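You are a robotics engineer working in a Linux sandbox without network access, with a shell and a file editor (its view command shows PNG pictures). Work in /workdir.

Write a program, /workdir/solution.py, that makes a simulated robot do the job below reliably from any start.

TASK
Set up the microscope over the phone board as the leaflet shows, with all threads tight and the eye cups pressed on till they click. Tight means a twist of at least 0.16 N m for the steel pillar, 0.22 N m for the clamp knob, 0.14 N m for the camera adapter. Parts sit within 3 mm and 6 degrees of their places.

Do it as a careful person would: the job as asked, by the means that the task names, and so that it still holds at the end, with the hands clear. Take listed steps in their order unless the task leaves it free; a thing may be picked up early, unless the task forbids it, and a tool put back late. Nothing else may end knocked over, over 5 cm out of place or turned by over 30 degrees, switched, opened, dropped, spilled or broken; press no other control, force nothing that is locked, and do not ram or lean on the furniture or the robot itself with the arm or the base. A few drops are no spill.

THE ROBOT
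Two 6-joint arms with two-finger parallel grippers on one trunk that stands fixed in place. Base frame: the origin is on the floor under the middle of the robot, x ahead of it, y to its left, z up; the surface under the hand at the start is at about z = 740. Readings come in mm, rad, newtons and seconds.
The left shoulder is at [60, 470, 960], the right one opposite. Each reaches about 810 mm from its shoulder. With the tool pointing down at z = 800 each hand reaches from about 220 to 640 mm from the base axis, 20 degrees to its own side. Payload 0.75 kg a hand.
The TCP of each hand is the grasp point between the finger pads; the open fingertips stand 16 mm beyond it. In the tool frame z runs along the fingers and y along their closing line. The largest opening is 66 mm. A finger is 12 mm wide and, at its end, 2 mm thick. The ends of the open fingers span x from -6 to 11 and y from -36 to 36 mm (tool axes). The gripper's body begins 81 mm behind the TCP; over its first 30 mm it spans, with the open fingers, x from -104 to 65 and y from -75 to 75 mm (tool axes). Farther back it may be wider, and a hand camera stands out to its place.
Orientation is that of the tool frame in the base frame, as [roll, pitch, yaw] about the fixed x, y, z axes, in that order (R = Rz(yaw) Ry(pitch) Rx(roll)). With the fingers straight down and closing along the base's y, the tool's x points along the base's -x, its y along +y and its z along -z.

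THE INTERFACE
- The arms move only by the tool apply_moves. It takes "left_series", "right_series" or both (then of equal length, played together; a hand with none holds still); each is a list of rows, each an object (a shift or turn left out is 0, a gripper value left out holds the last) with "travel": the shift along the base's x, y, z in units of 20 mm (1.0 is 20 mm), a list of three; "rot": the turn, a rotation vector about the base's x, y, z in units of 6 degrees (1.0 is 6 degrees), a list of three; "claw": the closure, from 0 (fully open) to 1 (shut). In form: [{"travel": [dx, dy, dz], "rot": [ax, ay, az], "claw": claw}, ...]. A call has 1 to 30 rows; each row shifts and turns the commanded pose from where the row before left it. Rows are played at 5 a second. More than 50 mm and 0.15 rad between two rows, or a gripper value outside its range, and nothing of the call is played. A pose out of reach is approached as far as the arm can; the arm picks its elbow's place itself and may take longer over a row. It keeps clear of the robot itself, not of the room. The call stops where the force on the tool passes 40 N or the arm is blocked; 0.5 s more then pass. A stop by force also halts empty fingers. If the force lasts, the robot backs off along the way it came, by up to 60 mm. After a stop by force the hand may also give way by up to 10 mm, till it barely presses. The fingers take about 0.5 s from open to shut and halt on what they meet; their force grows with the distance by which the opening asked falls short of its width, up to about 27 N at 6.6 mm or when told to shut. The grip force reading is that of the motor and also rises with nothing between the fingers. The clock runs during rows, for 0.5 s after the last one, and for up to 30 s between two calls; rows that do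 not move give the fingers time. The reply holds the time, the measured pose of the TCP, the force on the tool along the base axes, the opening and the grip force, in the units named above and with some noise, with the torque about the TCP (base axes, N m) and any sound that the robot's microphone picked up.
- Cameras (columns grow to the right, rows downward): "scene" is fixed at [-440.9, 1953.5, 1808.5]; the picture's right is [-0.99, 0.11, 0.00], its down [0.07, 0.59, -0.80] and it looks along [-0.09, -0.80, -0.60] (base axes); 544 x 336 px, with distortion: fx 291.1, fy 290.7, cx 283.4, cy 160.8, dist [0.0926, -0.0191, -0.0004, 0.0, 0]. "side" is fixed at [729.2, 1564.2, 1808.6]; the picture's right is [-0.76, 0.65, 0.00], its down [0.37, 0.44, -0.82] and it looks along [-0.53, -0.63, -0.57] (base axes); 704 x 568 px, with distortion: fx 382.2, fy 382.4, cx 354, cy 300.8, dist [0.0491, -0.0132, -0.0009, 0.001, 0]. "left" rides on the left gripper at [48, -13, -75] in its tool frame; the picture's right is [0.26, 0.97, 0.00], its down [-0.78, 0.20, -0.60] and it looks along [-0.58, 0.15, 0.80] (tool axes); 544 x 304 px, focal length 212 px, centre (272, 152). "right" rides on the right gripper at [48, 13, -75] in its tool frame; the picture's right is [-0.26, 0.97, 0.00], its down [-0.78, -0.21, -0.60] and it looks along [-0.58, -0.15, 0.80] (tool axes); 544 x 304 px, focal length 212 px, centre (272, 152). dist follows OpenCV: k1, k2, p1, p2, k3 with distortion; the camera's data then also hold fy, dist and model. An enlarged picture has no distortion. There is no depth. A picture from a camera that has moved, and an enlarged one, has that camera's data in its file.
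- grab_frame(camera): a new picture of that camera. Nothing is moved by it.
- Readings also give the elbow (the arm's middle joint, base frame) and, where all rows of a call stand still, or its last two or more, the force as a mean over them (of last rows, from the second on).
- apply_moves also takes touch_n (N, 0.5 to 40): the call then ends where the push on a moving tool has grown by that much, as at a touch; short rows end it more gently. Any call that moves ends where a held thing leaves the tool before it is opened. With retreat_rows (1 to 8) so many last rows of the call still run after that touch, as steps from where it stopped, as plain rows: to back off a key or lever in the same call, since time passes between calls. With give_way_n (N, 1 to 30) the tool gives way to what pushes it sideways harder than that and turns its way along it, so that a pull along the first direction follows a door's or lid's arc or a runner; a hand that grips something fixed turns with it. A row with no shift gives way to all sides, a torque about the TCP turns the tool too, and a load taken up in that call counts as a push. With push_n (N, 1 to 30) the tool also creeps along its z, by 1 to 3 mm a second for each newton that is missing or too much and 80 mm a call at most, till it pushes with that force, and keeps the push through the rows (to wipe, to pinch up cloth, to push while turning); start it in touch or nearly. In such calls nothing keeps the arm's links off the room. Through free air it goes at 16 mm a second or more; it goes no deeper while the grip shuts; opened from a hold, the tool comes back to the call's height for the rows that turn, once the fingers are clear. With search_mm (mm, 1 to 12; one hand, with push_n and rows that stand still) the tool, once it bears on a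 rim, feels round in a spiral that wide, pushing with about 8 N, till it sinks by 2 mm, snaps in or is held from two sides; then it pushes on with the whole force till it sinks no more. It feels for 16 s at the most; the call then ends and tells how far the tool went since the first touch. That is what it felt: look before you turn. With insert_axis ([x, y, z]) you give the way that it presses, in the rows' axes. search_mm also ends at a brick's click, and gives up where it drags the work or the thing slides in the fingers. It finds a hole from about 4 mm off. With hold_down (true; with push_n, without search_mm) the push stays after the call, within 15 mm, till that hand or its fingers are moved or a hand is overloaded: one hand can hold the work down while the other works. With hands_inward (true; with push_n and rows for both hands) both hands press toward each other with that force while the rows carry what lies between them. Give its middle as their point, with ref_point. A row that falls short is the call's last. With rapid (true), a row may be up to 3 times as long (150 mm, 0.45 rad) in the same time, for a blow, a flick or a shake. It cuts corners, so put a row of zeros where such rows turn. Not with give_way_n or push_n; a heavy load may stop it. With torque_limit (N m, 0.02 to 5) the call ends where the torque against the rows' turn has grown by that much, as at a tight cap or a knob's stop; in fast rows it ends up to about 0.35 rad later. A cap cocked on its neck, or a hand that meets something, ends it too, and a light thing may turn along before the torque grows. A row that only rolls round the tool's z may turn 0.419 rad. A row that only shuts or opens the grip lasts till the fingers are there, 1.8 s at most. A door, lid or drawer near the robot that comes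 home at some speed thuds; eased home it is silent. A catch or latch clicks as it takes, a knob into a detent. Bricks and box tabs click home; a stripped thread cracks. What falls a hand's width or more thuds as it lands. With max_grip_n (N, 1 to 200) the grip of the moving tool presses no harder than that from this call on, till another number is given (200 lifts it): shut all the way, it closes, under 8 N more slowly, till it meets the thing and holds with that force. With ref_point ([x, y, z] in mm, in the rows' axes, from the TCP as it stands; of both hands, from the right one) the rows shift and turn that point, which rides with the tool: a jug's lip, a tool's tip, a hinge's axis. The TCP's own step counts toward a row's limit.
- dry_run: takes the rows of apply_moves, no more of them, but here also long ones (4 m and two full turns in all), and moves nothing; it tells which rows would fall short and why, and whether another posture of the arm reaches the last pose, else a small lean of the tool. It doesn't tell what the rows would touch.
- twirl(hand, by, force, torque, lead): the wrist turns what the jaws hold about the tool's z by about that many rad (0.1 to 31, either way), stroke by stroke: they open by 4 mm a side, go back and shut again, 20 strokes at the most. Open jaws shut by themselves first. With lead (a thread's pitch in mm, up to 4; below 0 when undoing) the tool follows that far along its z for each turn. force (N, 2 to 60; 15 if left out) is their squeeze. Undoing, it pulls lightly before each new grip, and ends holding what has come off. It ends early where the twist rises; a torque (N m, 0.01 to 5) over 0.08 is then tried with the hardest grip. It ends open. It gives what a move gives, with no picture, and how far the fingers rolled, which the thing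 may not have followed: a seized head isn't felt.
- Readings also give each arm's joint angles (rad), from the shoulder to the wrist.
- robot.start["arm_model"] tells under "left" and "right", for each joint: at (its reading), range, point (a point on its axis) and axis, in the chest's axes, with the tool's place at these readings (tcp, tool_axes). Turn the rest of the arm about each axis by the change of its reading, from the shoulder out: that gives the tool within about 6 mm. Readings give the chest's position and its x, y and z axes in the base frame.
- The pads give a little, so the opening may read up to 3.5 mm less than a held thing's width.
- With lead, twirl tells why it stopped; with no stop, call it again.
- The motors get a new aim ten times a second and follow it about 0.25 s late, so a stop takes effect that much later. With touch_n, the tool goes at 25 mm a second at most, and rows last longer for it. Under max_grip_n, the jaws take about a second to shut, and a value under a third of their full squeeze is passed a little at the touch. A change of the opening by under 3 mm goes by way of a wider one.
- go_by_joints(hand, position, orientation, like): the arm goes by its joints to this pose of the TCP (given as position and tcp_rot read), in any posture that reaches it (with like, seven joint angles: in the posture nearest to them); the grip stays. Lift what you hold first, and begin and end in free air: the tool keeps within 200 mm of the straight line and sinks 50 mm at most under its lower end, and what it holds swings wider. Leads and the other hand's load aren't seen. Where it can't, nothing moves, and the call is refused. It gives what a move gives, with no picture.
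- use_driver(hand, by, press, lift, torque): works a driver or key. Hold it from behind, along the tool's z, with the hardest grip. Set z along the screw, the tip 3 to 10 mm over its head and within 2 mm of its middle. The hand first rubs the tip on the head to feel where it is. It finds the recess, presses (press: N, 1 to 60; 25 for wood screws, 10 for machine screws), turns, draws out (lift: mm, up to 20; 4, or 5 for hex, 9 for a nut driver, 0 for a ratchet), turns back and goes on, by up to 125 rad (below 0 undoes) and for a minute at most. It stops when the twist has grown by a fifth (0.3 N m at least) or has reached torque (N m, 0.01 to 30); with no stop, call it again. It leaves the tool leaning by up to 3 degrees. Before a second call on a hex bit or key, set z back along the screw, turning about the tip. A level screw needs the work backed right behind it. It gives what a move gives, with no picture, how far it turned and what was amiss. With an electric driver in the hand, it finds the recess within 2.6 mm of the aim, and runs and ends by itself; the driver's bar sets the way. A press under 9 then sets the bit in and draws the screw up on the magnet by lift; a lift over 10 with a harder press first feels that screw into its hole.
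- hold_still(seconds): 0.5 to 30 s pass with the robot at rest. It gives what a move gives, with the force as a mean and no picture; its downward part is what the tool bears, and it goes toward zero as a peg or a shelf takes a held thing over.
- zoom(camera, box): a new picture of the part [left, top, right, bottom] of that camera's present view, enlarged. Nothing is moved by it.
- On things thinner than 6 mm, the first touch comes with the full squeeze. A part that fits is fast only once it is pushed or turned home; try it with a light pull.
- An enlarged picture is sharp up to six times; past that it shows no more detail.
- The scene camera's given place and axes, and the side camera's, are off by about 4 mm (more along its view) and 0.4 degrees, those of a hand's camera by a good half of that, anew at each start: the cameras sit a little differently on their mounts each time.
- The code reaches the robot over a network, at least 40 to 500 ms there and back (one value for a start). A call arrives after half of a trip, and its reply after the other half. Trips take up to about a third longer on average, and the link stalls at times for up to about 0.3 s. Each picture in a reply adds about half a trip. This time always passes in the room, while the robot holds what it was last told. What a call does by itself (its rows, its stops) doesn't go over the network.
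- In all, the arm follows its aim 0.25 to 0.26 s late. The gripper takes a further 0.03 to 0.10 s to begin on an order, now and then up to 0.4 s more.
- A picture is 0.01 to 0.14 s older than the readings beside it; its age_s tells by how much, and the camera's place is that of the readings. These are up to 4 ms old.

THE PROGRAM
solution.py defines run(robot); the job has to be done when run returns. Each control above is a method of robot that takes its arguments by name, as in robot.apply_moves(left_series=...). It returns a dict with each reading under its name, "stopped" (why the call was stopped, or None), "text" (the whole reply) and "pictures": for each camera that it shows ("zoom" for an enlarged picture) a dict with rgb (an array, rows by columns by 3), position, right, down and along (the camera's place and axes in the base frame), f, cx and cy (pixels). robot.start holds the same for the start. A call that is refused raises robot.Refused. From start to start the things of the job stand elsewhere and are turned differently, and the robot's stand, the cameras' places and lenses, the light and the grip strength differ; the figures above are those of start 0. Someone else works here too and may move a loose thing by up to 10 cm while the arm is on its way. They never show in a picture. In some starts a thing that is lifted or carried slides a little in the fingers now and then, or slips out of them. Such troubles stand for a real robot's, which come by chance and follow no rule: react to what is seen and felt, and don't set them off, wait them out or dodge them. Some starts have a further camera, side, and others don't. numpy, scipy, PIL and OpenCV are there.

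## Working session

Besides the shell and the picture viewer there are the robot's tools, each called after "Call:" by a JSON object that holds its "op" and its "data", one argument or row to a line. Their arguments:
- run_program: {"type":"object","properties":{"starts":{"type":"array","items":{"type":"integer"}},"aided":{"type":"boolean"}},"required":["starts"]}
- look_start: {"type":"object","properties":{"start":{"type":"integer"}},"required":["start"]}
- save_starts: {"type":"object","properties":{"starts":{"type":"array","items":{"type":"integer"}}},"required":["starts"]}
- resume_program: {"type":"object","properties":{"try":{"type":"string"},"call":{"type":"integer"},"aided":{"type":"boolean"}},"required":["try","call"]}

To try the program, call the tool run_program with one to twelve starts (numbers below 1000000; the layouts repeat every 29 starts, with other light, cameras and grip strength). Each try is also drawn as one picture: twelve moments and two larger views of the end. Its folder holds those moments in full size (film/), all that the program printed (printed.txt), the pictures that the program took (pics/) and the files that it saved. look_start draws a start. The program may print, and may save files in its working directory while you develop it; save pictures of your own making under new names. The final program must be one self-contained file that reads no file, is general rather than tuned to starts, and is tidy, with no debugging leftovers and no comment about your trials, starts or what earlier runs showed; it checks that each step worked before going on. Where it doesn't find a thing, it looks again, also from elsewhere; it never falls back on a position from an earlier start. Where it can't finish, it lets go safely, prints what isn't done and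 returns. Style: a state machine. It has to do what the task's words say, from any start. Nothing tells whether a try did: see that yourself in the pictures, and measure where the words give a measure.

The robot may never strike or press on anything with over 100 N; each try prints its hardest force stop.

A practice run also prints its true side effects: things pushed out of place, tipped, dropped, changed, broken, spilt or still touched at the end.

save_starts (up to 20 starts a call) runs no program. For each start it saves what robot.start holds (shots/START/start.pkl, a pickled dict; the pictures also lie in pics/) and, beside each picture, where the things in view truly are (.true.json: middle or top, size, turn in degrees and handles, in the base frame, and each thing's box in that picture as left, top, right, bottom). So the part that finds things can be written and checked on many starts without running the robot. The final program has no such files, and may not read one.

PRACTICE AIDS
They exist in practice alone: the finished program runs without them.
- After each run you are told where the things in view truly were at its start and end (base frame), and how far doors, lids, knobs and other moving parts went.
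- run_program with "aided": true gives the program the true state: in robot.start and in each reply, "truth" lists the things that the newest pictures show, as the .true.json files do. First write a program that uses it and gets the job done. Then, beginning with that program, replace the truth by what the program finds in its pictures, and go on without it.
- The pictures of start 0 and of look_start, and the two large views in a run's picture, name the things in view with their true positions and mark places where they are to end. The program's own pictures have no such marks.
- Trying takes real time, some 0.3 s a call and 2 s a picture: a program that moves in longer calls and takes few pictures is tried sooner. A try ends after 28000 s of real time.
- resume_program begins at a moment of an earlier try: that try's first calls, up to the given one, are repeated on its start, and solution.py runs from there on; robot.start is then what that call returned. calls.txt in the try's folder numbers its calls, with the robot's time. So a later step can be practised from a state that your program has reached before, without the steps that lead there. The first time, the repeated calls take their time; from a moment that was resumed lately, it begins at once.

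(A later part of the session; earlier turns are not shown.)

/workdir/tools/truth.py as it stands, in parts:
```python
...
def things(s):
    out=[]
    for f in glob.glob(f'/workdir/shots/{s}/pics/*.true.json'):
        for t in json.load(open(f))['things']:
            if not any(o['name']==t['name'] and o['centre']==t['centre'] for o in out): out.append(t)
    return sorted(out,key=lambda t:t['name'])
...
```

```bash
cd /workdir; cat src/50_scene.py src/55_calibration.py src/60_survey.py tools/harness.py tools/body_collect.py build.py tools/data.py tools/dev.py tools/fm.py tools/fake.py
```

```text
# --------------------------------------------------------------------------
# The scene: what stands where, and ways through it
# --------------------------------------------------------------------------

class Thing(Body):
    """A part of the kit or another known thing; `host` is what it has been mounted on."""

    def __init__(self, name, T):
        super().__init__(SHAPES[name], T)
        self.name, self.host = name, None


def block(low, high, T=EYE):
    """A space that the arms keep out of."""
    return Body(Shape(1e4).box(low, high, GREY).done(), T)


class Scene:
    FAR = 50.0

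    def __init__(self):
        self.things, self.blocks = [], []
        self.trunk = block((-300, -560, 0), (185, 560, 835))
        self.random = np.random.default_rng(1)

    def gaps(self, middles, radii, bodies):
        """For each row of balls, the least distance to the bodies."""
        gaps = np.full(middles.shape[:-1], self.FAR)
        radii = np.broadcast_to(radii, gaps.shape)
        for body in bodies:
            near = ((middles - apply(body.T, body.shape.middle)) ** 2).sum(-1) < (body.shape.size + radii + gaps) ** 2
            if near.any():
                distance = body.shape.distance(apply(inv(body.T), middles[near]))
                gaps[near] = np.minimum(gaps[near], distance - radii[near])
        return gaps.min(-1)

    def obstacles(self, *without):
        return [self.trunk] + self.blocks + [t for t in self.things if not any(t is w for w in without)]

    def room(self, arm, postures, opening=None):
        """For each posture, the free space round the arm and what it holds."""
        load = arm.held and arm.held.balls()
        middles, radii = arm.balls(np.atleast_2d(postures), arm.opening if opening is None else opening, load)
        above = (middles[..., 2] - radii).min(-1) - TABLE
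        return np.minimum(above, self.gaps(middles, radii, self.obstacles(arm.held and arm.held.thing)))

    def route(self, arm, target, opening=None, margin=22.0):
        """Corners of a free way in joint space from where the arm is to the target."""
        start, opening = arm.goal, max(arm.opening, opening or 0)
        ends = np.array([start, target])
        tight = self.room(arm, ends, opening) - 1.5

        def length(a, b):
            return np.linalg.norm((a - b) * LEVERS, axis=-1)

        def free(a, b):
            way = np.linspace(a, b, int(length(a, b) / 12) + 2)
            need = np.minimum((tight + 0.12 * length(way[:, None], ends)).min(1), margin)
            return all((self.room(arm, way[part], opening) > need[part]).all()
                       for part in (slice(2, None, 6), slice(None)) if len(way[part]))

        def near(q, reach):
            ways = q + reach * (self.random.normal(size=(14, 6)) * (0.4, 0.4, 0.5, 0.5, 0.5, 0.5) + (0, -0.7, 0, 0, 0, 0))
            return [v for v in np.clip(ways, LOWEST + 0.05, HIGHEST - 0.05) if free(q, v)]

        if free(start, target):
            return [target]
        firsts, lasts, tried = [start], [target], {(0, 0)}
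        for reach in (0.15, 0.3, 0.5, 0.8, 0.3, 1.1):
            firsts, lasts = firsts + near(start, reach), lasts + near(target, reach)
            pairs = sorted(set(itertools.product(range(len(firsts)), range(len(lasts)))) - tried,
                           key=lambda p: (length(start, firsts[p[0]]) + length(firsts[p[0]], lasts[p[1]])
                                          + length(lasts[p[1]], target)))
            for i, j in pairs[::max(1, len(pairs) // 40)]:
                tried.add((i, j))
                if free(firsts[i], lasts[j]):
                    return [firsts[i]] * (i > 0) + [lasts[j]] * (j > 0) + [target]
        raise Trouble(f"there is no free way for the {arm.name} arm")

    def go(self, arm, target, opening=None, speed=190.0):
        arm.travel(self.route(arm, target, opening), speed, opening=opening)

    def viewpoints(self, arm, point, near, far, opening, margin=25.0, count=1500, slant=50 * DEG):
        """Free postures from which the hand's camera has the point clear of the fingers."""
        draw = self.random.uniform
        lean, azimuth, roll = slant * np.sqrt(draw(0, 1, count)), draw(-np.pi, np.pi, count), draw(-np.pi, np.pi, count)
        turns = Rotation.from_euler("ZYZ", np.c_[azimuth, np.pi - lean, roll])
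        cameras = np.tile(EYE, (count, 1, 1))
        cameras[:, :3, :3] = turns.as_matrix()
        cameras[:, :3, 3] = point - cameras[:, :3, 2] * draw(near, far, (count, 1))
        postures = arm.solve(cameras @ turn_x(-22 * DEG) @ inv(arm.mount()))
        postures = postures[(leeway(postures) > 0.15) & (abs(postures[:, 3]) < 1.9) & (postures[:, 4] < 1.7)]
        return postures[self.room(arm, postures, opening) > margin] if len(postures) else postures


# --------------------------------------------------------------------------
# Calibration: the readings are off by degrees, so each arm learns its errors
# from views of the fixed base
# --------------------------------------------------------------------------

class Calibration:
    ARM_SPREAD = np.r_[0.015, 0.015, 0.025, 0.06, 0.06, 0.06, [4.0] * 3, [2.0] * 3, [0.3 * DEG] * 3]
    SCATTER = spread(0.35, 0.35, 0.12, 0.12)

    def __init__(self, rig, base):
        self.arms, self.base, self.first_guess, self.views = rig.arms, base, base.T, []
        self.prior = np.r_[self.ARM_SPREAD, self.ARM_SPREAD, 30.0, 30.0, 8 * DEG]
        self.state, self.cov = np.zeros(33), np.diag(self.prior ** 2)

    def base_pose(self, state):
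        return self.first_guess @ shift(*state[30:32], 0) @ turn_z(state[32])

    def camera(self, arm, q, state):
        """The camera's pose as seen from the base."""
        errors = state[15 * self.arms.index(arm):][:15]
        return inv(self.base_pose(state)) @ arm.tool(q, errors) @ arm.mount(errors)

    def slope(self, arm, q):
        """How the camera's pose, in its own axes, follows the unknown errors."""
        back, J = inv(self.camera(arm, q, self.state)), np.zeros((6, 33))
        for k in np.r_[15 * self.arms.index(arm) + np.arange(15), 30:33]:
            D = (back @ self.camera(arm, q, self.state + 1e-5 * np.eye(33)[k]) - EYE) / 1e-5
            J[:, k] = np.r_[D[:3, 3], D[2, 1], D[0, 2], D[1, 0]]
        return J

    def doubt(self, arm, q):
        """Covariance of the camera's pose at this posture."""
        J = self.slope(arm, q)
        return J @ self.cov @ J.T + self.SCATTER

    def learn(self, arm, picture, others=()):
        """Fits the camera to the base in the picture; tells whether that gave a good view."""
        fit = Fit([picture], [self.base], [Unknown(picture.T, 2 * self.doubt(arm, picture.q), [picture])], others)
        fit.run(4)
        note("learn", arm.name, fit.share(self.base), fit.surprise, fit=fit)  # DEV
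        if fit.share(self.base) < 0.5:
            return False
        cov = np.linalg.inv(fit.seen + 1e-4 * np.eye(6)) + self.SCATTER
        self.views.append((arm, picture.q, inv(self.base.T) @ picture.T, np.linalg.inv(cov)))
        for _ in range(4):
            info, pull = np.diag(self.prior ** -2), -self.state / self.prior ** 2
            for seer, q, seen, weight in self.views:
                miss, J = offset(self.camera(seer, q, self.state), seen), self.slope(seer, q)
                weight = weight / (1 + miss @ weight @ miss / 25) ** (0.0 if _ < 2 else 1.0)
                info, pull = info + J.T @ weight @ J, pull + J.T @ weight @ miss
            self.cov = np.linalg.inv(info)
            self.state = self.state + self.cov @ pull
        self.base.T = self.base_pose(self.state)
        for k, each in enumerate(self.arms):
            each.errors = self.state[15 * k:15 * k + 15]
        return True

    def most_telling(self, arm, postures):
        """The posture whose view would teach the most, without going far for it."""
        def gain(q):
            return np.linalg.slogdet(self.doubt(arm, q))[1] - norm((q - arm.goal) * LEVERS) / 500
        return max(postures[:25], key=gain)


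# --------------------------------------------------------------------------
# Finding things on the table
# --------------------------------------------------------------------------

def table_grid(step, low=(195, -720), high=(775, 500)):
    x, y = np.meshgrid(np.arange(low[0], high[0], step), np.arange(low[1], high[1], step), indexing="ij")
    return np.stack([x, y, np.full(x.shape, TABLE)], -1)


def tones(rgb):
    """Brightness, redness and blueness on a log scale."""
    v = np.log(rgb.astype(np.float32) + 8)
    return np.stack([v.mean(-1), v[..., 0] - v[..., 1], v[..., 2] - v[..., 1]], -1)


def table_tone(picture):
    cells = table_grid(8, (280, -450), (600, 350)).reshape(-1, 3)
    pixels = picture.pixels(cells)
    good = picture.inside(pixels) & picture.in_sight(cells, [], None)
    return np.median(picture.sample(tones(picture.rgb), pixels[good][:, None]), axis=(0, 1))


def find_base(picture):
    """Poses at which a bright plate of the base's size lies on plain table, best first."""
    t = tones(picture.rgb) - table_tone(picture)
    look = np.where(np.hypot(t[..., 1], t[..., 2]) < 0.12, -1.0, np.where(t[..., 0] > 0.15, 1.0, 0)).astype(np.float32)
    cells = table_grid(5) + (0, 0, PLATE)
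    pixels = picture.pixels(cells)
    seen = picture.inside(pixels) & picture.in_sight(cells.reshape(-1, 3), [], None).reshape(cells.shape[:2])
    top = picture.sample(look, pixels)[..., 0] * seen
    score = sum(w * cv2.boxFilter(top, -1, size, normalize=False, borderType=cv2.BORDER_CONSTANT)
                for w, size in ((2.5, (33, 43)), (-1.5, (45, 55))))
    found = []
    for _ in range(3):
        i, j = np.unravel_index(score.argmax(), score.shape)
        found.append(shift(*cells[i, j, :2], TABLE))
        score[max(i - 14, 0):i + 15, max(j - 14, 0):j + 15] = -np.inf
    return found
# ---------------------------------------------------------------- development harness
import pickle, time, zlib, base64, io, traceback, hashlib
np.set_printoptions(precision=2, suppress=True, linewidth=200)
class Dev:
    robot = None; count = 0; t0 = time.process_time(); shots = 0; quiet = False; dir = ''
def overlay(fit, text=''):
    ims = []
    for pic in fit.pictures[:4]:
        im = (255 * (pic.rgb[..., ::-1] / 255.) ** 0.7).astype(np.uint8)
        for b in fit.bodies:
            x, px, n, w, _ = pic.outline(b, fit.solids)
            if len(x) == 0: continue
            pl, cl = pic.crossings(px, n, 3); hit = (cl * np.exp(-0.5 * (pl / 1.2) ** 2)).max(1)
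            for p, h in zip(px, hit):
                cv2.circle(im, tuple(np.round(p * 16).astype(int).tolist()), 12, (0, 255, 0) if h > 0.35 else (0, 0, 255), -1, cv2.LINE_AA, 4)
        ims.append(im[::-1, ::-1].copy())
    im = np.vstack(ims); cv2.putText(im, text[:70], (3, 14), 0, 0.45, (0, 255, 255), 1)
    return im
def fmt(a):
    if isinstance(a, (float, np.floating)): return '%.2f' % a
    return str(a).replace('\n', ' ')
def note(*args, fit=None):
    text = ' '.join(fmt(a) for a in args)
    tag = ''
    if fit is not None and not Dev.quiet:
        Dev.shots += 1; tag = 'f%03d ' % Dev.shots
        cv2.imwrite(Dev.dir + 'f%03d.jpg' % Dev.shots, overlay(fit, tag + text), [cv2.IMWRITE_JPEG_QUALITY, 88])
    with open(Dev.dir + 'notes.txt', 'a') as f:
        f.write('[%d %.0fs cpu%.0f] %s%s\n' % (Dev.count, Dev.robot.time if Dev.robot else 0, time.process_time() - Dev.t0, tag, text))
class Logged:
    def __init__(self, robot):
        self._r, self.Refused, self.start, self.time, self.truth = robot, robot.Refused, robot.start, 0, []
        Dev.robot = self; self._log('start', {}, robot.start)
    def _log(self, name, kw, r):
        if isinstance(r, dict):
            self.time = r.get('time_s', self.time); self.truth = r.get('truth', self.truth)
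            r = dict(r); r['pictures'] = {k: {**p, 'rgb': hashlib.md5(np.ascontiguousarray(p['rgb'])).hexdigest()} for k, p in r.get('pictures', {}).items()}
        with open(Dev.dir + 'calls.pkl', 'ab') as f: pickle.dump((name, kw, r), f)
    def __getattr__(self, name):
        def call(**kw):
            Dev.count += 1
            try: r = getattr(self._r, name)(**kw)
            except self.Refused as e:
                self._log(name, kw, str(e)); note('REFUSED', name, str(e)[:200]); raise
            self._log(name, kw, r)
            known = ('time_s', 'position', 'tcp_rot', 'force', 'moment', 'grip_width', 'joint angles', 'elbow', 'chest axes', 'joints allow')
            odd = [l for l in r['text'].split('\n') if not any(k in l.split(':')[0] for k in known)]
            if name not in ('zoom', 'grab_frame') and (odd or r['stopped']): note('REPLY', name, r['stopped'], ' | '.join(odd)[:400])
            return r
        return call
class Packer(pickle.Pickler):
    def persistent_id(self, o):
        if isinstance(o, Logged): return 'robot'
        if isinstance(o, Shape):
            for k, s in SHAPES.items():
                if s is o: return 'shape:' + k
        if isinstance(o, Picture): return 'none'
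        if isinstance(o, type) and globals().get(o.__name__) is o and o.__module__ == Dev.__module__: return 'class:' + o.__name__
class Unpacker(pickle.Unpickler):
    def persistent_load(self, k):
        if k == 'robot': return Dev.robot
        if k == 'none': return None
        return SHAPES[k[6:]] if k.startswith('shape:') else globals()[k[6:]]
def checkpoint(state, tag):
    with open(Dev.dir + 'state_%04d_%s.pkl' % (Dev.count, tag.replace(' ', '_')), 'wb') as f: Packer(f).dump((Dev.count, state))
def restore(data=None):
    Dev.count, state = Unpacker(io.BytesIO(data or zlib.decompress(base64.b64decode(STATE)))).load()
    return state
def run(robot):
    try: main(Logged(robot))
    except Exception: note(traceback.format_exc()); print(traceback.format_exc()[-600:])
def truth_things(truth):
    out=[]
    for t in truth:
        name={'parts board':'board rest'}.get(t['name'],t['name'])
        c=np.array(t['centre']); yaw=t['yaw']*DEG
        th=Thing(name,shift(c[0],c[1],t['foot_top_z'][0])); th.truth=t; out.append(th)
    return out
def main(robot):
    rig=Rig(robot); scene=Scene(); R,L=rig.right,rig.left; views=[]
    def keep(tag,arm,p): views.append(dict(tag=tag,arm=arm.name,q=p.q,f=p.f,centre=p.centre,opening=arm.opening,rgb=cv2.imencode('.png',p.rgb)[1],claw=arm.claw))
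    scene.blocks=[block((185,-900,700),(900,900,915)),block((620,-900,700),(900,900,1030))]
    down=turn_y(np.pi)
    for a,y in((L,430),(R,-430)):
        a.park=a.solve(shift(300,y,1080)@down); a.jump(a.park if a is L else a.q)
    scene.go(R,R.solve(shift(440,-110,1040)@turn_y(np.pi+0.1)),opening=0)
    p=R.snap(); keep('first',R,p)
    best=None
    for T in find_base(p):
        b=Thing('base',T); f=Fit([p],[b],[Unknown(T,spread(8,12,3,3),[b])]); e=f.run(); note('base',T[:3,3],b.T[:3,3],e,f.share(b),fit=f)
        if best is None or e>best[0]: best=(e,b,T)
    base=best[1]; base.T=shift(*base.T[:2,3],TABLE); cal=Calibration(rig,base); cal.learn(R,p)
    scene.blocks[1]=block((base.T[0,3]+200,-900,700),(1000,900,1030))
    corners=lambda t,m=0: apply(t.T,list(itertools.product(*zip(t.shape.low-m,t.shape.high+m))))
    cells=table_grid(25).reshape(-1,3); cover=np.zeros(len(cells))
    for arm,n in((R,6),(L,5)):
        for k in range(n):
            qs=scene.viewpoints(arm,base.T[:3,3],230,380,0,margin=20,count=4000,slant=55*DEG)
            q=cal.most_telling(arm,qs); scene.go(arm,q,opening=0)
            p=arm.snap(corners(base,15)); keep('cal',arm,p); cal.learn(arm,p)
            note(len(qs),arm.errors[:6]/DEG,arm.errors[6:12],arm.errors[12:]/DEG,'base',base.T[:3,3],heading(base.T)/DEG,'track',(arm.q-arm.goal)*1000)
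        sd=np.sqrt(np.diag(cal.cov)); note('sd',sd[15*rig.arms.index(arm):][:15]*np.r_[[57]*6,[1]*6,[57]*3],sd[30:])
        for pt in ([(330,-420),(600,-430),(600,-130),(310,-100)] if arm is R else [(590,130),(560,360),(310,300),(330,80)]):
            qs=scene.viewpoints(arm,np.r_[pt,TABLE],330,400,0,margin=20,count=4000,slant=40*DEG)
            q=min(qs,key=lambda q: norm((q-arm.goal)*LEVERS)+1500*(1+(arm.tool(q)@arm.mount())[2,2])); scene.go(arm,q,opening=0)
            for u in (0,272):
                for v in (0,152):
                    d=rig.call('zoom',camera=arm.name,box=[u,v,u+272,v+152])['pictures']['zoom']
                    p=Picture(d,EYE); p.q=joint_solution(pose(p=-arm.shoulder)@camera_pose(d)@inv(arm.given_mount)); keep('survey',arm,p)
        scene.go(arm,arm.park)
    scene.things=truth_things(robot.start['truth'])
    for t in scene.things:
        h=t.truth['foot_top_z'][1]-TABLE; r=np.hypot(*t.truth['size'][:2])/2 if t.name!='spot lamp' else 45
        t.real=t.shape; t.shape=Shape(10).lathe([(r,0,h,GREY)]).done(); t.T[2,3]=TABLE
    scene.things.append(base); bx,by=base.T[:2,3]
    scene.blocks=[block((0,-400,0),(300,400,300),shift(bx+150,by,TABLE)@turn_y(15*DEG)),block((0,by-700,700),(900,by-560,1500)),block((0,by+520,700),(900,by+900,850))]
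    for arm in rig.arms:
        for t in scene.things[:-1]:
            if (t.T[1,3]>by+100)!=(arm is L): continue
            mid=np.array(t.truth['centre'],float); size=max(t.truth['size'])
            done=[]
            for k in range(7 if t.name in('microscope head',) else 4 if t.name in ('focus arm','spot lamp','steel pillar','phone board') else 2):
                qs=scene.viewpoints(arm,mid,max(110,size*1.3),max(150,size*1.8),0,margin=15,count=5000,slant=75*DEG)
                if not len(qs): continue
                dirs=unit((arm.tool(qs)@arm.mount())[:,:3,3]-mid)
                i=np.argmax([min([norm(d-e) for e in done]+[2])-0.6*d[2]*(k%2==0) for d in dirs]); done.append(dirs[i])
                try: scene.go(arm,qs[i],opening=0)
                except Trouble as e: note('trouble',e); continue
                p=arm.snap(mid+0.62*size*np.array(list(itertools.product((-1,1),repeat=3)))*0.75); keep(t.truth,arm,p)
        scene.go(arm,arm.park)
    pickle.dump(dict(views=views,errors={a.name:a.errors for a in rig.arms},mount={a.name:a.given_mount for a in rig.arms},base=base.T,truth=robot.start['truth']),open('data.pkl','wb'))
"""build.py final | build.py dev BODY.py [state.pkl]"""
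import sys,glob,re,base64,zlib
src=''.join(open(f).read() for f in sorted(glob.glob('/workdir/src/*.py')))
if sys.argv[1]=='final':
    out=''.join(l for l in src.splitlines(True) if not l.rstrip().endswith('# DEV'))
else:
    out=src+'\n\n'+open('/workdir/tools/harness.py').read()
    if len(sys.argv)>3: out+='\nSTATE=%r\n'%base64.b64encode(zlib.compress(open(sys.argv[3],'rb').read())).decode()
    out+='\n'+open(sys.argv[2]).read()
compile(out,'solution.py','exec'); open('/workdir/solution.py','w').write(out); print(len(out.splitlines()),'lines')
import sys; sys.path.insert(0,'/workdir/tools')
from dev import *
S=load(); globals().update({k:v for k,v in vars(S).items() if not k.startswith('__')})
S.note=lambda *a,**k:None
class FakeRobot:
    def __init__(s,n): s.start=pickle.load(open(f'/workdir/shots/{n}/start.pkl','rb'))
def dataset(run):
    D=pickle.load(open(f'/workdir/runs/{run}/data.pkl','rb')); rig=Rig(FakeRobot(int(run.split('start')[1])))
    for a in rig.arms: a.errors=D['errors'][a.name].copy(); a.given_mount=D['mount'][a.name]
    return D,rig
def pic(v,rig):
    a=getattr(rig,v['arm']); d=dict(rgb=cv2.imdecode(v['rgb'],1),f=v['f'],cx=v['centre'][0]+0.5,cy=v['centre'][1]+0.5)
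    p=Picture(d,a.tool(v['q'])@a.mount(),finger_bodies(inv(a.mount()),v['opening'])); p.q=v['q']; p.tool=a.tool(v['q']); p.arm=a
    return p
import glob,pickle,sys,types,time
import numpy as np,cv2
np.set_printoptions(precision=2,suppress=True,linewidth=170)
def load(upto=999):
    m=types.ModuleType('sol'); sys.modules['sol']=m
    for f in sorted(glob.glob('/workdir/src/*.py')):
        if int(f.split('/')[-1][:2])<=upto: exec(compile(open(f).read(),f,'exec'),m.__dict__)
    return m
def picT(p):
    T=np.eye(4); R=np.array([p['right'],p['down'],p['along']]).T; u,_,v=np.linalg.svd(R); T[:3,:3]=u@v; T[:3,3]=p['position']; return T
def shots(run):
    "list of (picture data, last readings, camera)"
    L=pickle.load(open(f'/workdir/runs/{run}/log.pkl','rb')); out=[]; last=None
    for n,kw,r,qc in L:
        if 'left_position' in r: last=r
        if n in('zoom','grab_frame'): out.append((list(r['pictures'].values())[0],last,kw['camera'],qc))
    return out
def draw(pic,bodies,others=(),k=2,rot=True,text='',gain=1.0):
    im=cv2.resize((255*(pic.rgb[...,::-1]/255.)**(1/gain)).astype(np.uint8),None,fx=k,fy=k,interpolation=cv2.INTER_CUBIC)
    for b in bodies:
        x,px,n,w,_=pic.outline(b,list(bodies)+list(others))
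        if len(x)==0: continue
        pl,cl=pic.crossings(px,n,3); hit=(cl*np.exp(-0.5*(pl/1.2)**2)).max(1)
        for p,h in zip(px,hit):
            cv2.circle(im,tuple(np.round(((p+0.5)*k-0.5)*16).astype(int).tolist()),int(16*(1.0 if k>=2 else 0.6)),(0,255,0) if h>0.35 else (0,0,255),-1,cv2.LINE_AA,4)
    if rot: im=im[::-1,::-1].copy()
    cv2.putText(im,text,(3,14),0,0.5,(0,255,255),1)
    return im
def mont(ims,cols,out='/tmp/m.png'):
    H=max(i.shape[0] for i in ims);W=max(i.shape[1] for i in ims); rows=(len(ims)+cols-1)//cols
    M=np.zeros((rows*H,cols*W,3),np.uint8)
    for k,im in enumerate(ims): M[k//cols*H:k//cols*H+im.shape[0],k%cols*W:k%cols*W+im.shape[1]]=im
    cv2.imwrite(out,M)
"""fm.py RUN cols n1 n2 ... : montage of fit overlays"""
import sys; sys.path.insert(0,'/workdir/tools')
from dev import *
d=sys.argv[1] if sys.argv[1].startswith('/') else glob.glob(f'/workdir/runs/{sys.argv[1]}')[0]
ns=[]
for a in sys.argv[3:]:
    ns+=list(range(int(a.split('-')[0]),int(a.split('-')[-1])+1))
ims=[cv2.imread(f'{d}/f{n:03d}.jpg') for n in ns]
mont([i[k:k+304] for i in ims if i is not None for k in range(0,len(i),304)],int(sys.argv[2]))
"""dry logic test: a kinematic robot that returns the start picture"""
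import sys,pickle,os; sys.path.insert(0,'/workdir'); sys.path.insert(0,'/workdir/tools')
import numpy as np, solution as S
from truth import things
class Fake:
    class Refused(Exception): pass
    def __init__(s,n):
        s.start=pickle.load(open(f'/workdir/shots/{n}/start.pkl','rb')); s.start['truth']=things(n); s.r=dict(s.start)
        s.T={h:S.pose(S.Rotation.from_euler('xyz',s.r[h+'_tcp_rot']).as_matrix(),s.r[h+'_position']) for h in('left','right')}
        s.m={h:S.inv(s.T[h])@S.camera_pose(s.start['pictures'][h]) for h in s.T}
    def reply(s):
        for h,T in s.T.items(): s.r[h+'_position']=T[:3,3].tolist(); s.r[h+'_tcp_rot']=S.Rotation.from_matrix(T[:3,:3]).as_euler('xyz').tolist()
        return dict(s.r,pictures={},text='')
    def go_by_joints(s,hand,position,orientation,like): s.T[hand]=S.pose(S.Rotation.from_euler('xyz',orientation).as_matrix(),position); return s.reply()
    def apply_moves(s,**k):
        for h in s.T:
            for r in k.get(h+'_series',[]):
                assert np.linalg.norm(r['travel'])*20<50 and np.linalg.norm(r['rot'])*6*S.DEG<0.15,r
                s.T[h]=S.pose(S.rotation(np.array(r['rot'])*6*S.DEG)@s.T[h][:3,:3],s.T[h][:3,3]+20*np.array(r['travel'])); s.r[h+'_grip_width']=66*(1-r['claw']); s.r['time_s']+=0.2
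        return s.reply()
    def pic(s,h):
        C=s.T[h]@s.m[h]; return dict(s.start['pictures'][h],position=C[:3,3],right=C[:3,0],down=C[:3,1],along=C[:3,2])
    def grab_frame(s,camera): return dict(stopped=None,text='',pictures={camera:s.pic(camera)})
    def zoom(s,camera,box): return dict(stopped=None,text='',pictures={'zoom':s.pic(camera)})
os.makedirs('/tmp/fake',exist_ok=True); os.chdir('/tmp/fake'); os.system('rm -f *'); S.run(Fake(int(sys.argv[1]))); os.system('tail -n 12 notes.txt | cut -c1-250')
```

View /workdir/leaflet_a.png

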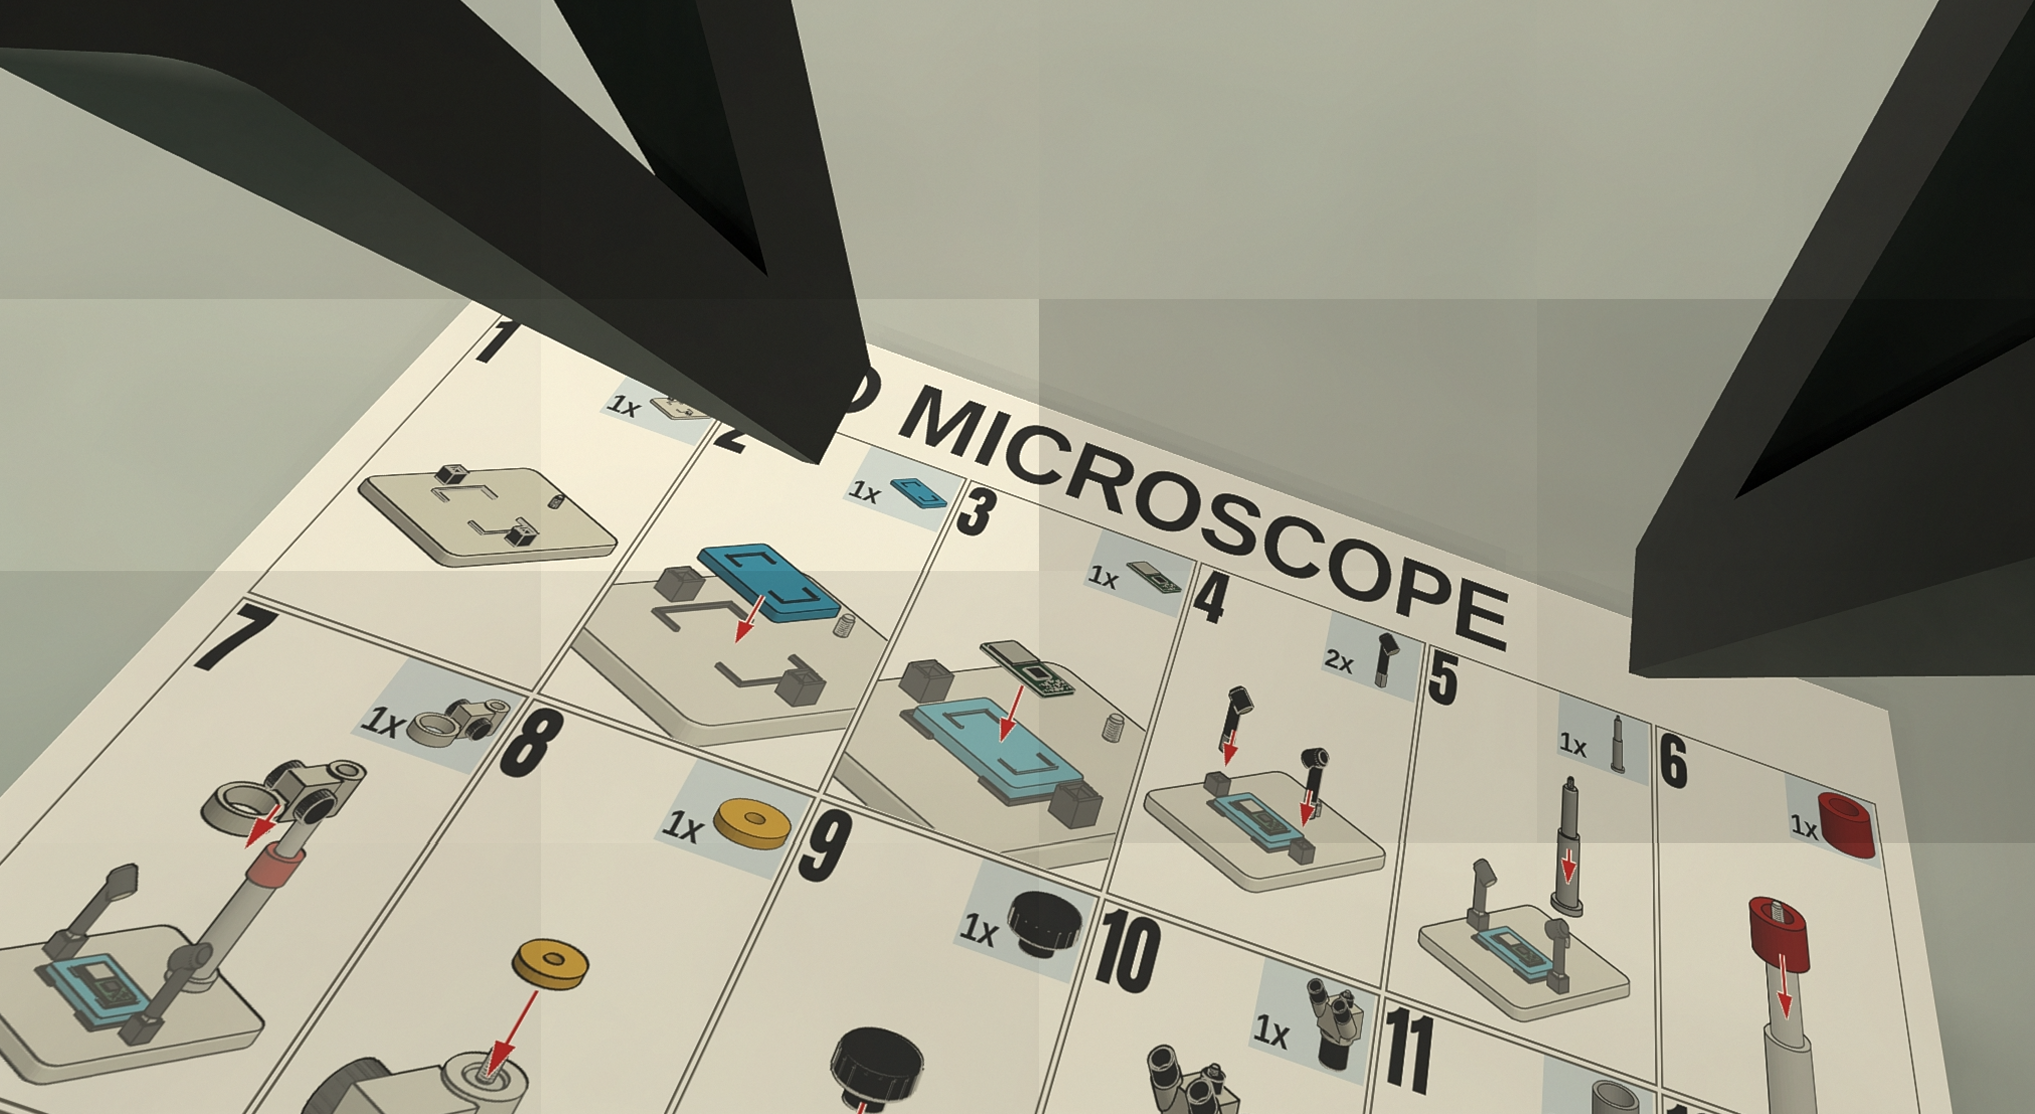

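View /workdir/leaflet_b.png

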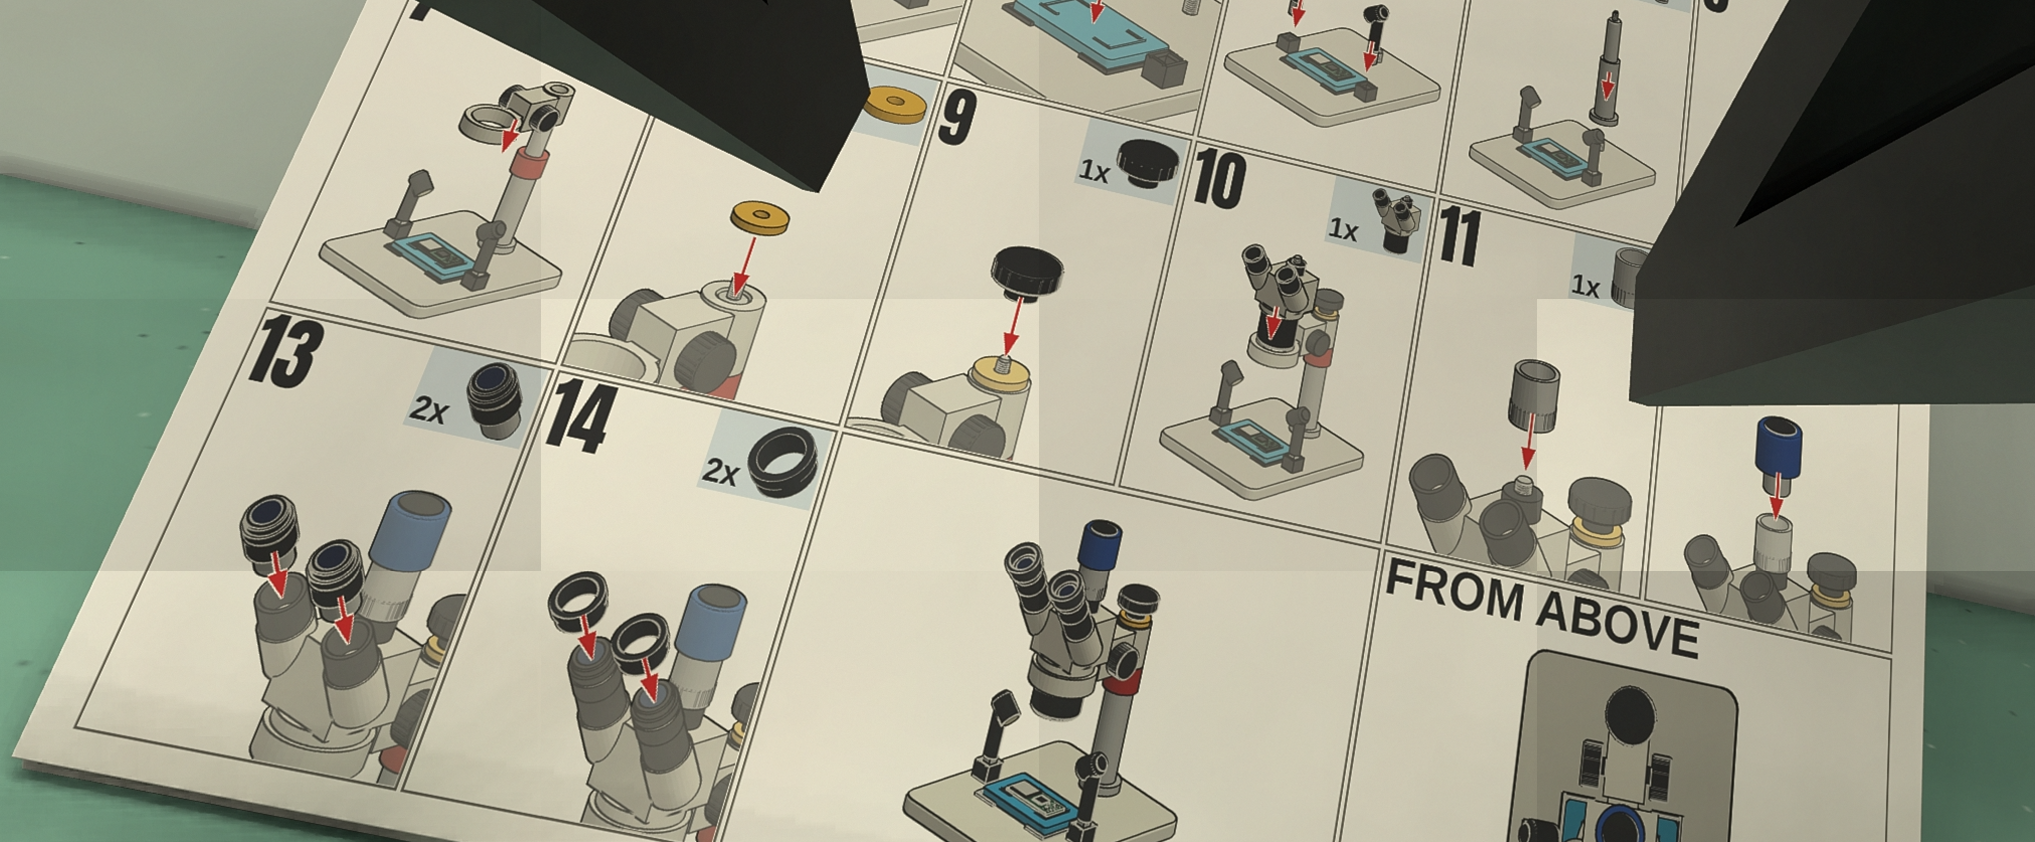

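```bash
cd /workdir; cat tools/truth.py; python3 - <<'E'
import sys; sys.path.insert(0,'tools')
from truth import things
for t in things(0): print(t)
E
ls runs | tail -20; ls runs/014_start0 | head -30; cat runs/014_start0/notes.txt | cut -c1-260 | head -30
```

```text
import json,glob,pickle,numpy as np
def things(s):
    out=[]
    for f in glob.glob(f'/workdir/shots/{s}/pics/*.true.json'):
        for t in json.load(open(f))['things']:
            if not any(o['name']==t['name'] and o['centre']==t['centre'] for o in out): out.append(t)
    return sorted(out,key=lambda t:t['name'])
if __name__=='__main__':
    from collections import defaultdict
    D=defaultdict(list)
    for s in range(20):
        d=pickle.load(open(f'/workdir/shots/{s}/start.pkl','rb'))
        print(s,list(d['pictures']), d['left_position'],d['right_position'],d['chest position'], d['pictures']['scene']['position'], d['pictures']['left']['f'], d['pictures']['right']['f'],d['pictures']['left']['rgb'].shape)
        for t in things(s): D[t['name']].append((s,t))
    for n,l in D.items():
        print(n, l[0][1]['size'], set(k for s,t in l for k in t))
        print('   '+'; '.join(f"{s}:{t['centre'][0]:.0f},{t['centre'][1]:.0f},{t['centre'][2]:.0f} y{t['yaw']:.0f}"+(f" t{t['tilt']}" if t['tilt'] else '') for s,t in l))
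{'name': 'blue camera', 'centre': [492.0, -520.0, 767.0], 'size': [38.0, 38.0, 54.0], 'yaw': -161.0, 'tilt': 0, 'foot_top_z': [740.0, 794.0], 'box': [125, 270, 136, 281]}
{'name': 'brass washer', 'centre': [339.0, 136.0, 742.0], 'size': [32.0, 30.0, 5.0], 'yaw': 10.0, 'tilt': 0, 'foot_top_z': [740.0, 745.0], 'box': [210, 324, 217, 329]}
{'name': 'camera adapter', 'centre': [352.0, -351.0, 757.0], 'size': [30.0, 29.0, 34.0], 'yaw': 141.0, 'tilt': 0, 'foot_top_z': [740.0, 774.0]}
{'name': 'clamp knob', 'centre': [372.0, 195.0, 751.0], 'size': [40.0, 40.0, 22.0], 'yaw': 15.0, 'tilt': 0, 'foot_top_z': [740.0, 762.0], 'box': [206, 330, 216, 338]}
{'name': 'eye cup', 'centre': [573.0, -416.0, 748.0], 'size': [36.0, 34.0, 16.0], 'yaw': -81.0, 'tilt': 0, 'foot_top_z': [740.0, 756.0], 'box': [116, 289, 125, 296]}
{'name': 'eye cup', 'centre': [537.0, -212.0, 748.0], 'size': [36.0, 34.0, 16.0], 'yaw': -26.0, 'tilt': 0, 'foot_top_z': [740.0, 756.0], 'box': [136, 304, 145, 312]}
{'name': 'eyepiece', 'centre': [463.0, -360.0, 765.0], 'size': [30.0, 30.0, 50.0], 'yaw': -115.0, 'tilt': 0, 'foot_top_z': [740.0, 790.0], 'box': [142, 281, 150, 292]}
{'name': 'eyepiece', 'centre': [605.0, -320.0, 765.0], 'size': [30.0, 30.0, 50.0], 'yaw': -155.0, 'tilt': 0, 'foot_top_z': [740.0, 790.0], 'box': [113, 295, 121, 306]}
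{'name': 'focus arm', 'centre': [533.0, 160.0, 760.0], 'size': [70.0, 140.0, 40.0], 'yaw': -79.0, 'tilt': 0, 'foot_top_z': [740.0, 780.0], 'box': [150, 336, 188, 359]}
{'name': 'microscope head', 'centre': [386.0, -227.0, 804.0], 'size': [94.0, 84.0, 128.0], 'yaw': 97.0, 'tilt': 0, 'foot_top_z': [740.0, 868.0], 'box': [155, 273, 181, 297]}
{'name': 'phone board', 'centre': [395.0, 301.0, 754.0], 'size': [58.0, 26.0, 5.0], 'yaw': -53.0, 'tilt': 0, 'foot_top_z': [752.0, 757.0], 'box': [209, 346, 225, 352]}
{'name': 'red collar', 'centre': [662.0, 104.0, 752.0], 'size': [36.0, 34.0, 25.0], 'yaw': -96.0, 'tilt': 0, 'foot_top_z': [740.0, 765.0], 'box': [130, 348, 137, 358]}
{'name': 'spot lamp', 'centre': [694.0, -357.0, 753.0], 'size': [31.0, 20.0, 81.0], 'yaw': 54.0, 'tilt': 96, 'foot_top_z': [737.0, 768.0], 'box': [87, 303, 105, 310]}
{'name': 'spot lamp', 'centre': [281.0, -260.0, 748.0], 'size': [31.0, 20.0, 81.0], 'yaw': -39.0, 'tilt': 87, 'foot_top_z': [735.0, 761.0], 'box': [188, 280, 196, 290]}
{'name': 'stage mat', 'centre': [319.0, 42.0, 745.0], 'size': [88.0, 56.0, 9.0], 'yaw': -136.0, 'tilt': 0, 'foot_top_z': [740.0, 749.0], 'box': [199, 308, 218, 322]}
{'name': 'steel pillar', 'centre': [677.0, 208.0, 826.0], 'size': [40.0, 38.0, 173.0], 'yaw': -98.0, 'tilt': 0, 'foot_top_z': [740.0, 913.0], 'box': [118, 337, 143, 376]}
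002_start1
003_start0
004_start0
005_start0
006_start0
007_start0
008_start0
009_start3
010_start17
011_start15
011_start17
012_start15
012_start17
013_start0
013_start17
014_start0
014_start13
014_start18
calls.pkl
calls.txt
data.pkl
f001.jpg
f002.jpg
f003.jpg
f004.jpg
f005.jpg
f006.jpg
f007.jpg
f008.jpg
f009.jpg
f010.jpg
f011.jpg
f012.jpg
f013.jpg
f014.jpg
f015.jpg
film
film.png
notes.txt
pics
printed.txt
solution.py
[4 5s cpu0] f001 base [ 495. -115.  740.] [ 495.8  -115.13  698.19] 60.58 0.87
[4 5s cpu0] f002 base [ 420. -110.  740.] [ 431.84 -117.08  719.81] 5.60 0.37
[4 5s cpu0] f003 base [ 300. -300.  740.] [ 301.11 -297.32  735.23] -4.66 0.18
[4 5s cpu1] f004 learn right 0.87 2.68
[7 15s cpu1] f005 learn right 0.16 1.29
[7 15s cpu1] 245 [-0.05 -2.07 -2.91  0.73 -0.65  0.08] [-0.37 -0.49  4.47 -0.09  0.57 -0.97] [-0.02  0.01  0.01] base [516.79 -87.84 740.  ] -0.88 track [ 1.03 -3.42  0.42 -5.19 -2.41  9.66]
[9 18s cpu1] f006 learn right 0.44 4.48
[9 18s cpu1] 265 [-0.05 -2.07 -2.91  0.73 -0.65  0.08] [-0.37 -0.49  4.47 -0.09  0.57 -0.97] [-0.02  0.01  0.01] base [516.79 -87.84 740.  ] -0.88 track [ 2.28  4.94  1.62  4.1   1.78 -3.32]
[11 21s cpu2] f007 learn right 0.72 3.70
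[11 21s cpu2] 261 [-0.49 -1.78 -1.13  5.99 -4.68 -5.45] [-0.27 -1.44  4.99 -0.12  3.32 -0.25] [-0.46  0.07 -0.  ] base [511.21 -34.01 740.  ] 5.45 track [-0.13  1.13 -1.63  5.7   4.01  4.39]
[13 27s cpu2] f008 learn right 0.19 1.77
[13 27s cpu2] 211 [-0.49 -1.78 -1.13  5.99 -4.68 -5.45] [-0.27 -1.44  4.99 -0.12  3.32 -0.25] [-0.46  0.07 -0.  ] base [511.21 -34.01 740.  ] 5.45 track [ 0.67 -2.31  0.8   1.2  -3.42  0.13]
[15 29s cpu3] f009 learn right 0.19 2.86
[15 29s cpu3] 216 [-0.49 -1.78 -1.13  5.99 -4.68 -5.45] [-0.27 -1.44  4.99 -0.12  3.32 -0.25] [-0.46  0.07 -0.  ] base [511.21 -34.01 740.  ] 5.45 track [ -0.58   1.42   1.76  -2.32   0.99 -11.16]
[17 35s cpu3] f010 learn right 0.12 1.44
[17 35s cpu3] 196 [-0.49 -1.78 -1.13  5.99 -4.68 -5.45] [-0.27 -1.44  4.99 -0.12  3.32 -0.25] [-0.46  0.07 -0.  ] base [511.21 -34.01 740.  ] 5.45 track [ 1.96 -1.62 -1.87 -5.1  -3.79 -2.32]
[17 35s cpu3] sd [0.81 0.61 0.9  0.29 0.66 1.6  3.97 3.97 3.5  1.56 1.74 1.91 0.25 0.25 0.28] [ 8.1  10.32  0.03]
[41 64s cpu4] f011 learn left 0.85 2.52
[41 64s cpu4] 150 [ 1.13 -0.43  0.11 -1.71  0.93 -6.03] [-0.47  2.5   1.34  0.28  0.24 -0.61] [-0.01  0.02 -0.05] base [517.84 -59.12 740.  ] 1.33 track [-2.06 -2.91  8.7   8.25 -2.23 -6.54]
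[44 74s cpu4] f012 learn left 0.88 1.08
[44 74s cpu4] 138 [ 1.24 -0.22  0.62 -2.39  0.81 -5.27] [-0.33  2.7   1.44 -0.76  1.12  0.06] [-0.23  0.05  0.  ] base [517.43 -59.84 740.  ] 1.29 track [ -1.49   2.9  -11.85  -4.06   5.35  -2.22]
[46 79s cpu5] f013 learn left 0.81 1.34
[46 79s cpu5] 129 [ 1.28 -0.58  1.07 -2.4   0.83 -4.93] [-0.14  2.    1.75 -0.07  2.16  1.38] [-0.14  0.12  0.04] base [516.66 -59.11 740.  ] 0.92 track [-2.02  1.3  -3.81  8.69  2.1   4.77]
[48 86s cpu5] f014 learn left 0.81 0.44
[48 86s cpu5] 131 [ 1.28 -0.51  0.98 -2.4   0.81 -4.94] [-0.19  2.09  2.08 -0.08  2.09  1.61] [-0.15  0.1   0.03] base [516.88 -59.39 740.  ] 0.92 track [ 1.07 -2.48  1.67  2.21  4.11  8.59]
[50 92s cpu6] f015 learn left 0.86 1.46
[50 92s cpu6] 122 [ 1.25 -0.35  0.81 -2.34  0.79 -4.9 ] [-0.28  2.02  2.33 -0.43  2.34  1.45] [-0.15  0.11  0.05] base [517.27 -59.65 740.  ] 0.81 track [ 0.97 -1.74  1.28 -4.53 -1.54 -2.54]
[50 92s cpu6] sd [0.55 0.32 0.3  0.08 0.14 0.41 3.76 3.54 2.18 0.62 0.97 1.26 0.14 0.19 0.25] [5.34 5.2  0.01]
[121 278s cpu11] REPLY apply_moves None right hand out of reach, approached as far as the arm can: row 2 (row 2: the arm would meet the robot's body; short by 11.0 mm and 0.052 rad)
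[121 278s cpu11] trouble the right arm was stopped: None
```

```bash
cd /workdir; python3 tools/fm.py '014_start0' 3 1-12
```

```text
(no output)
```

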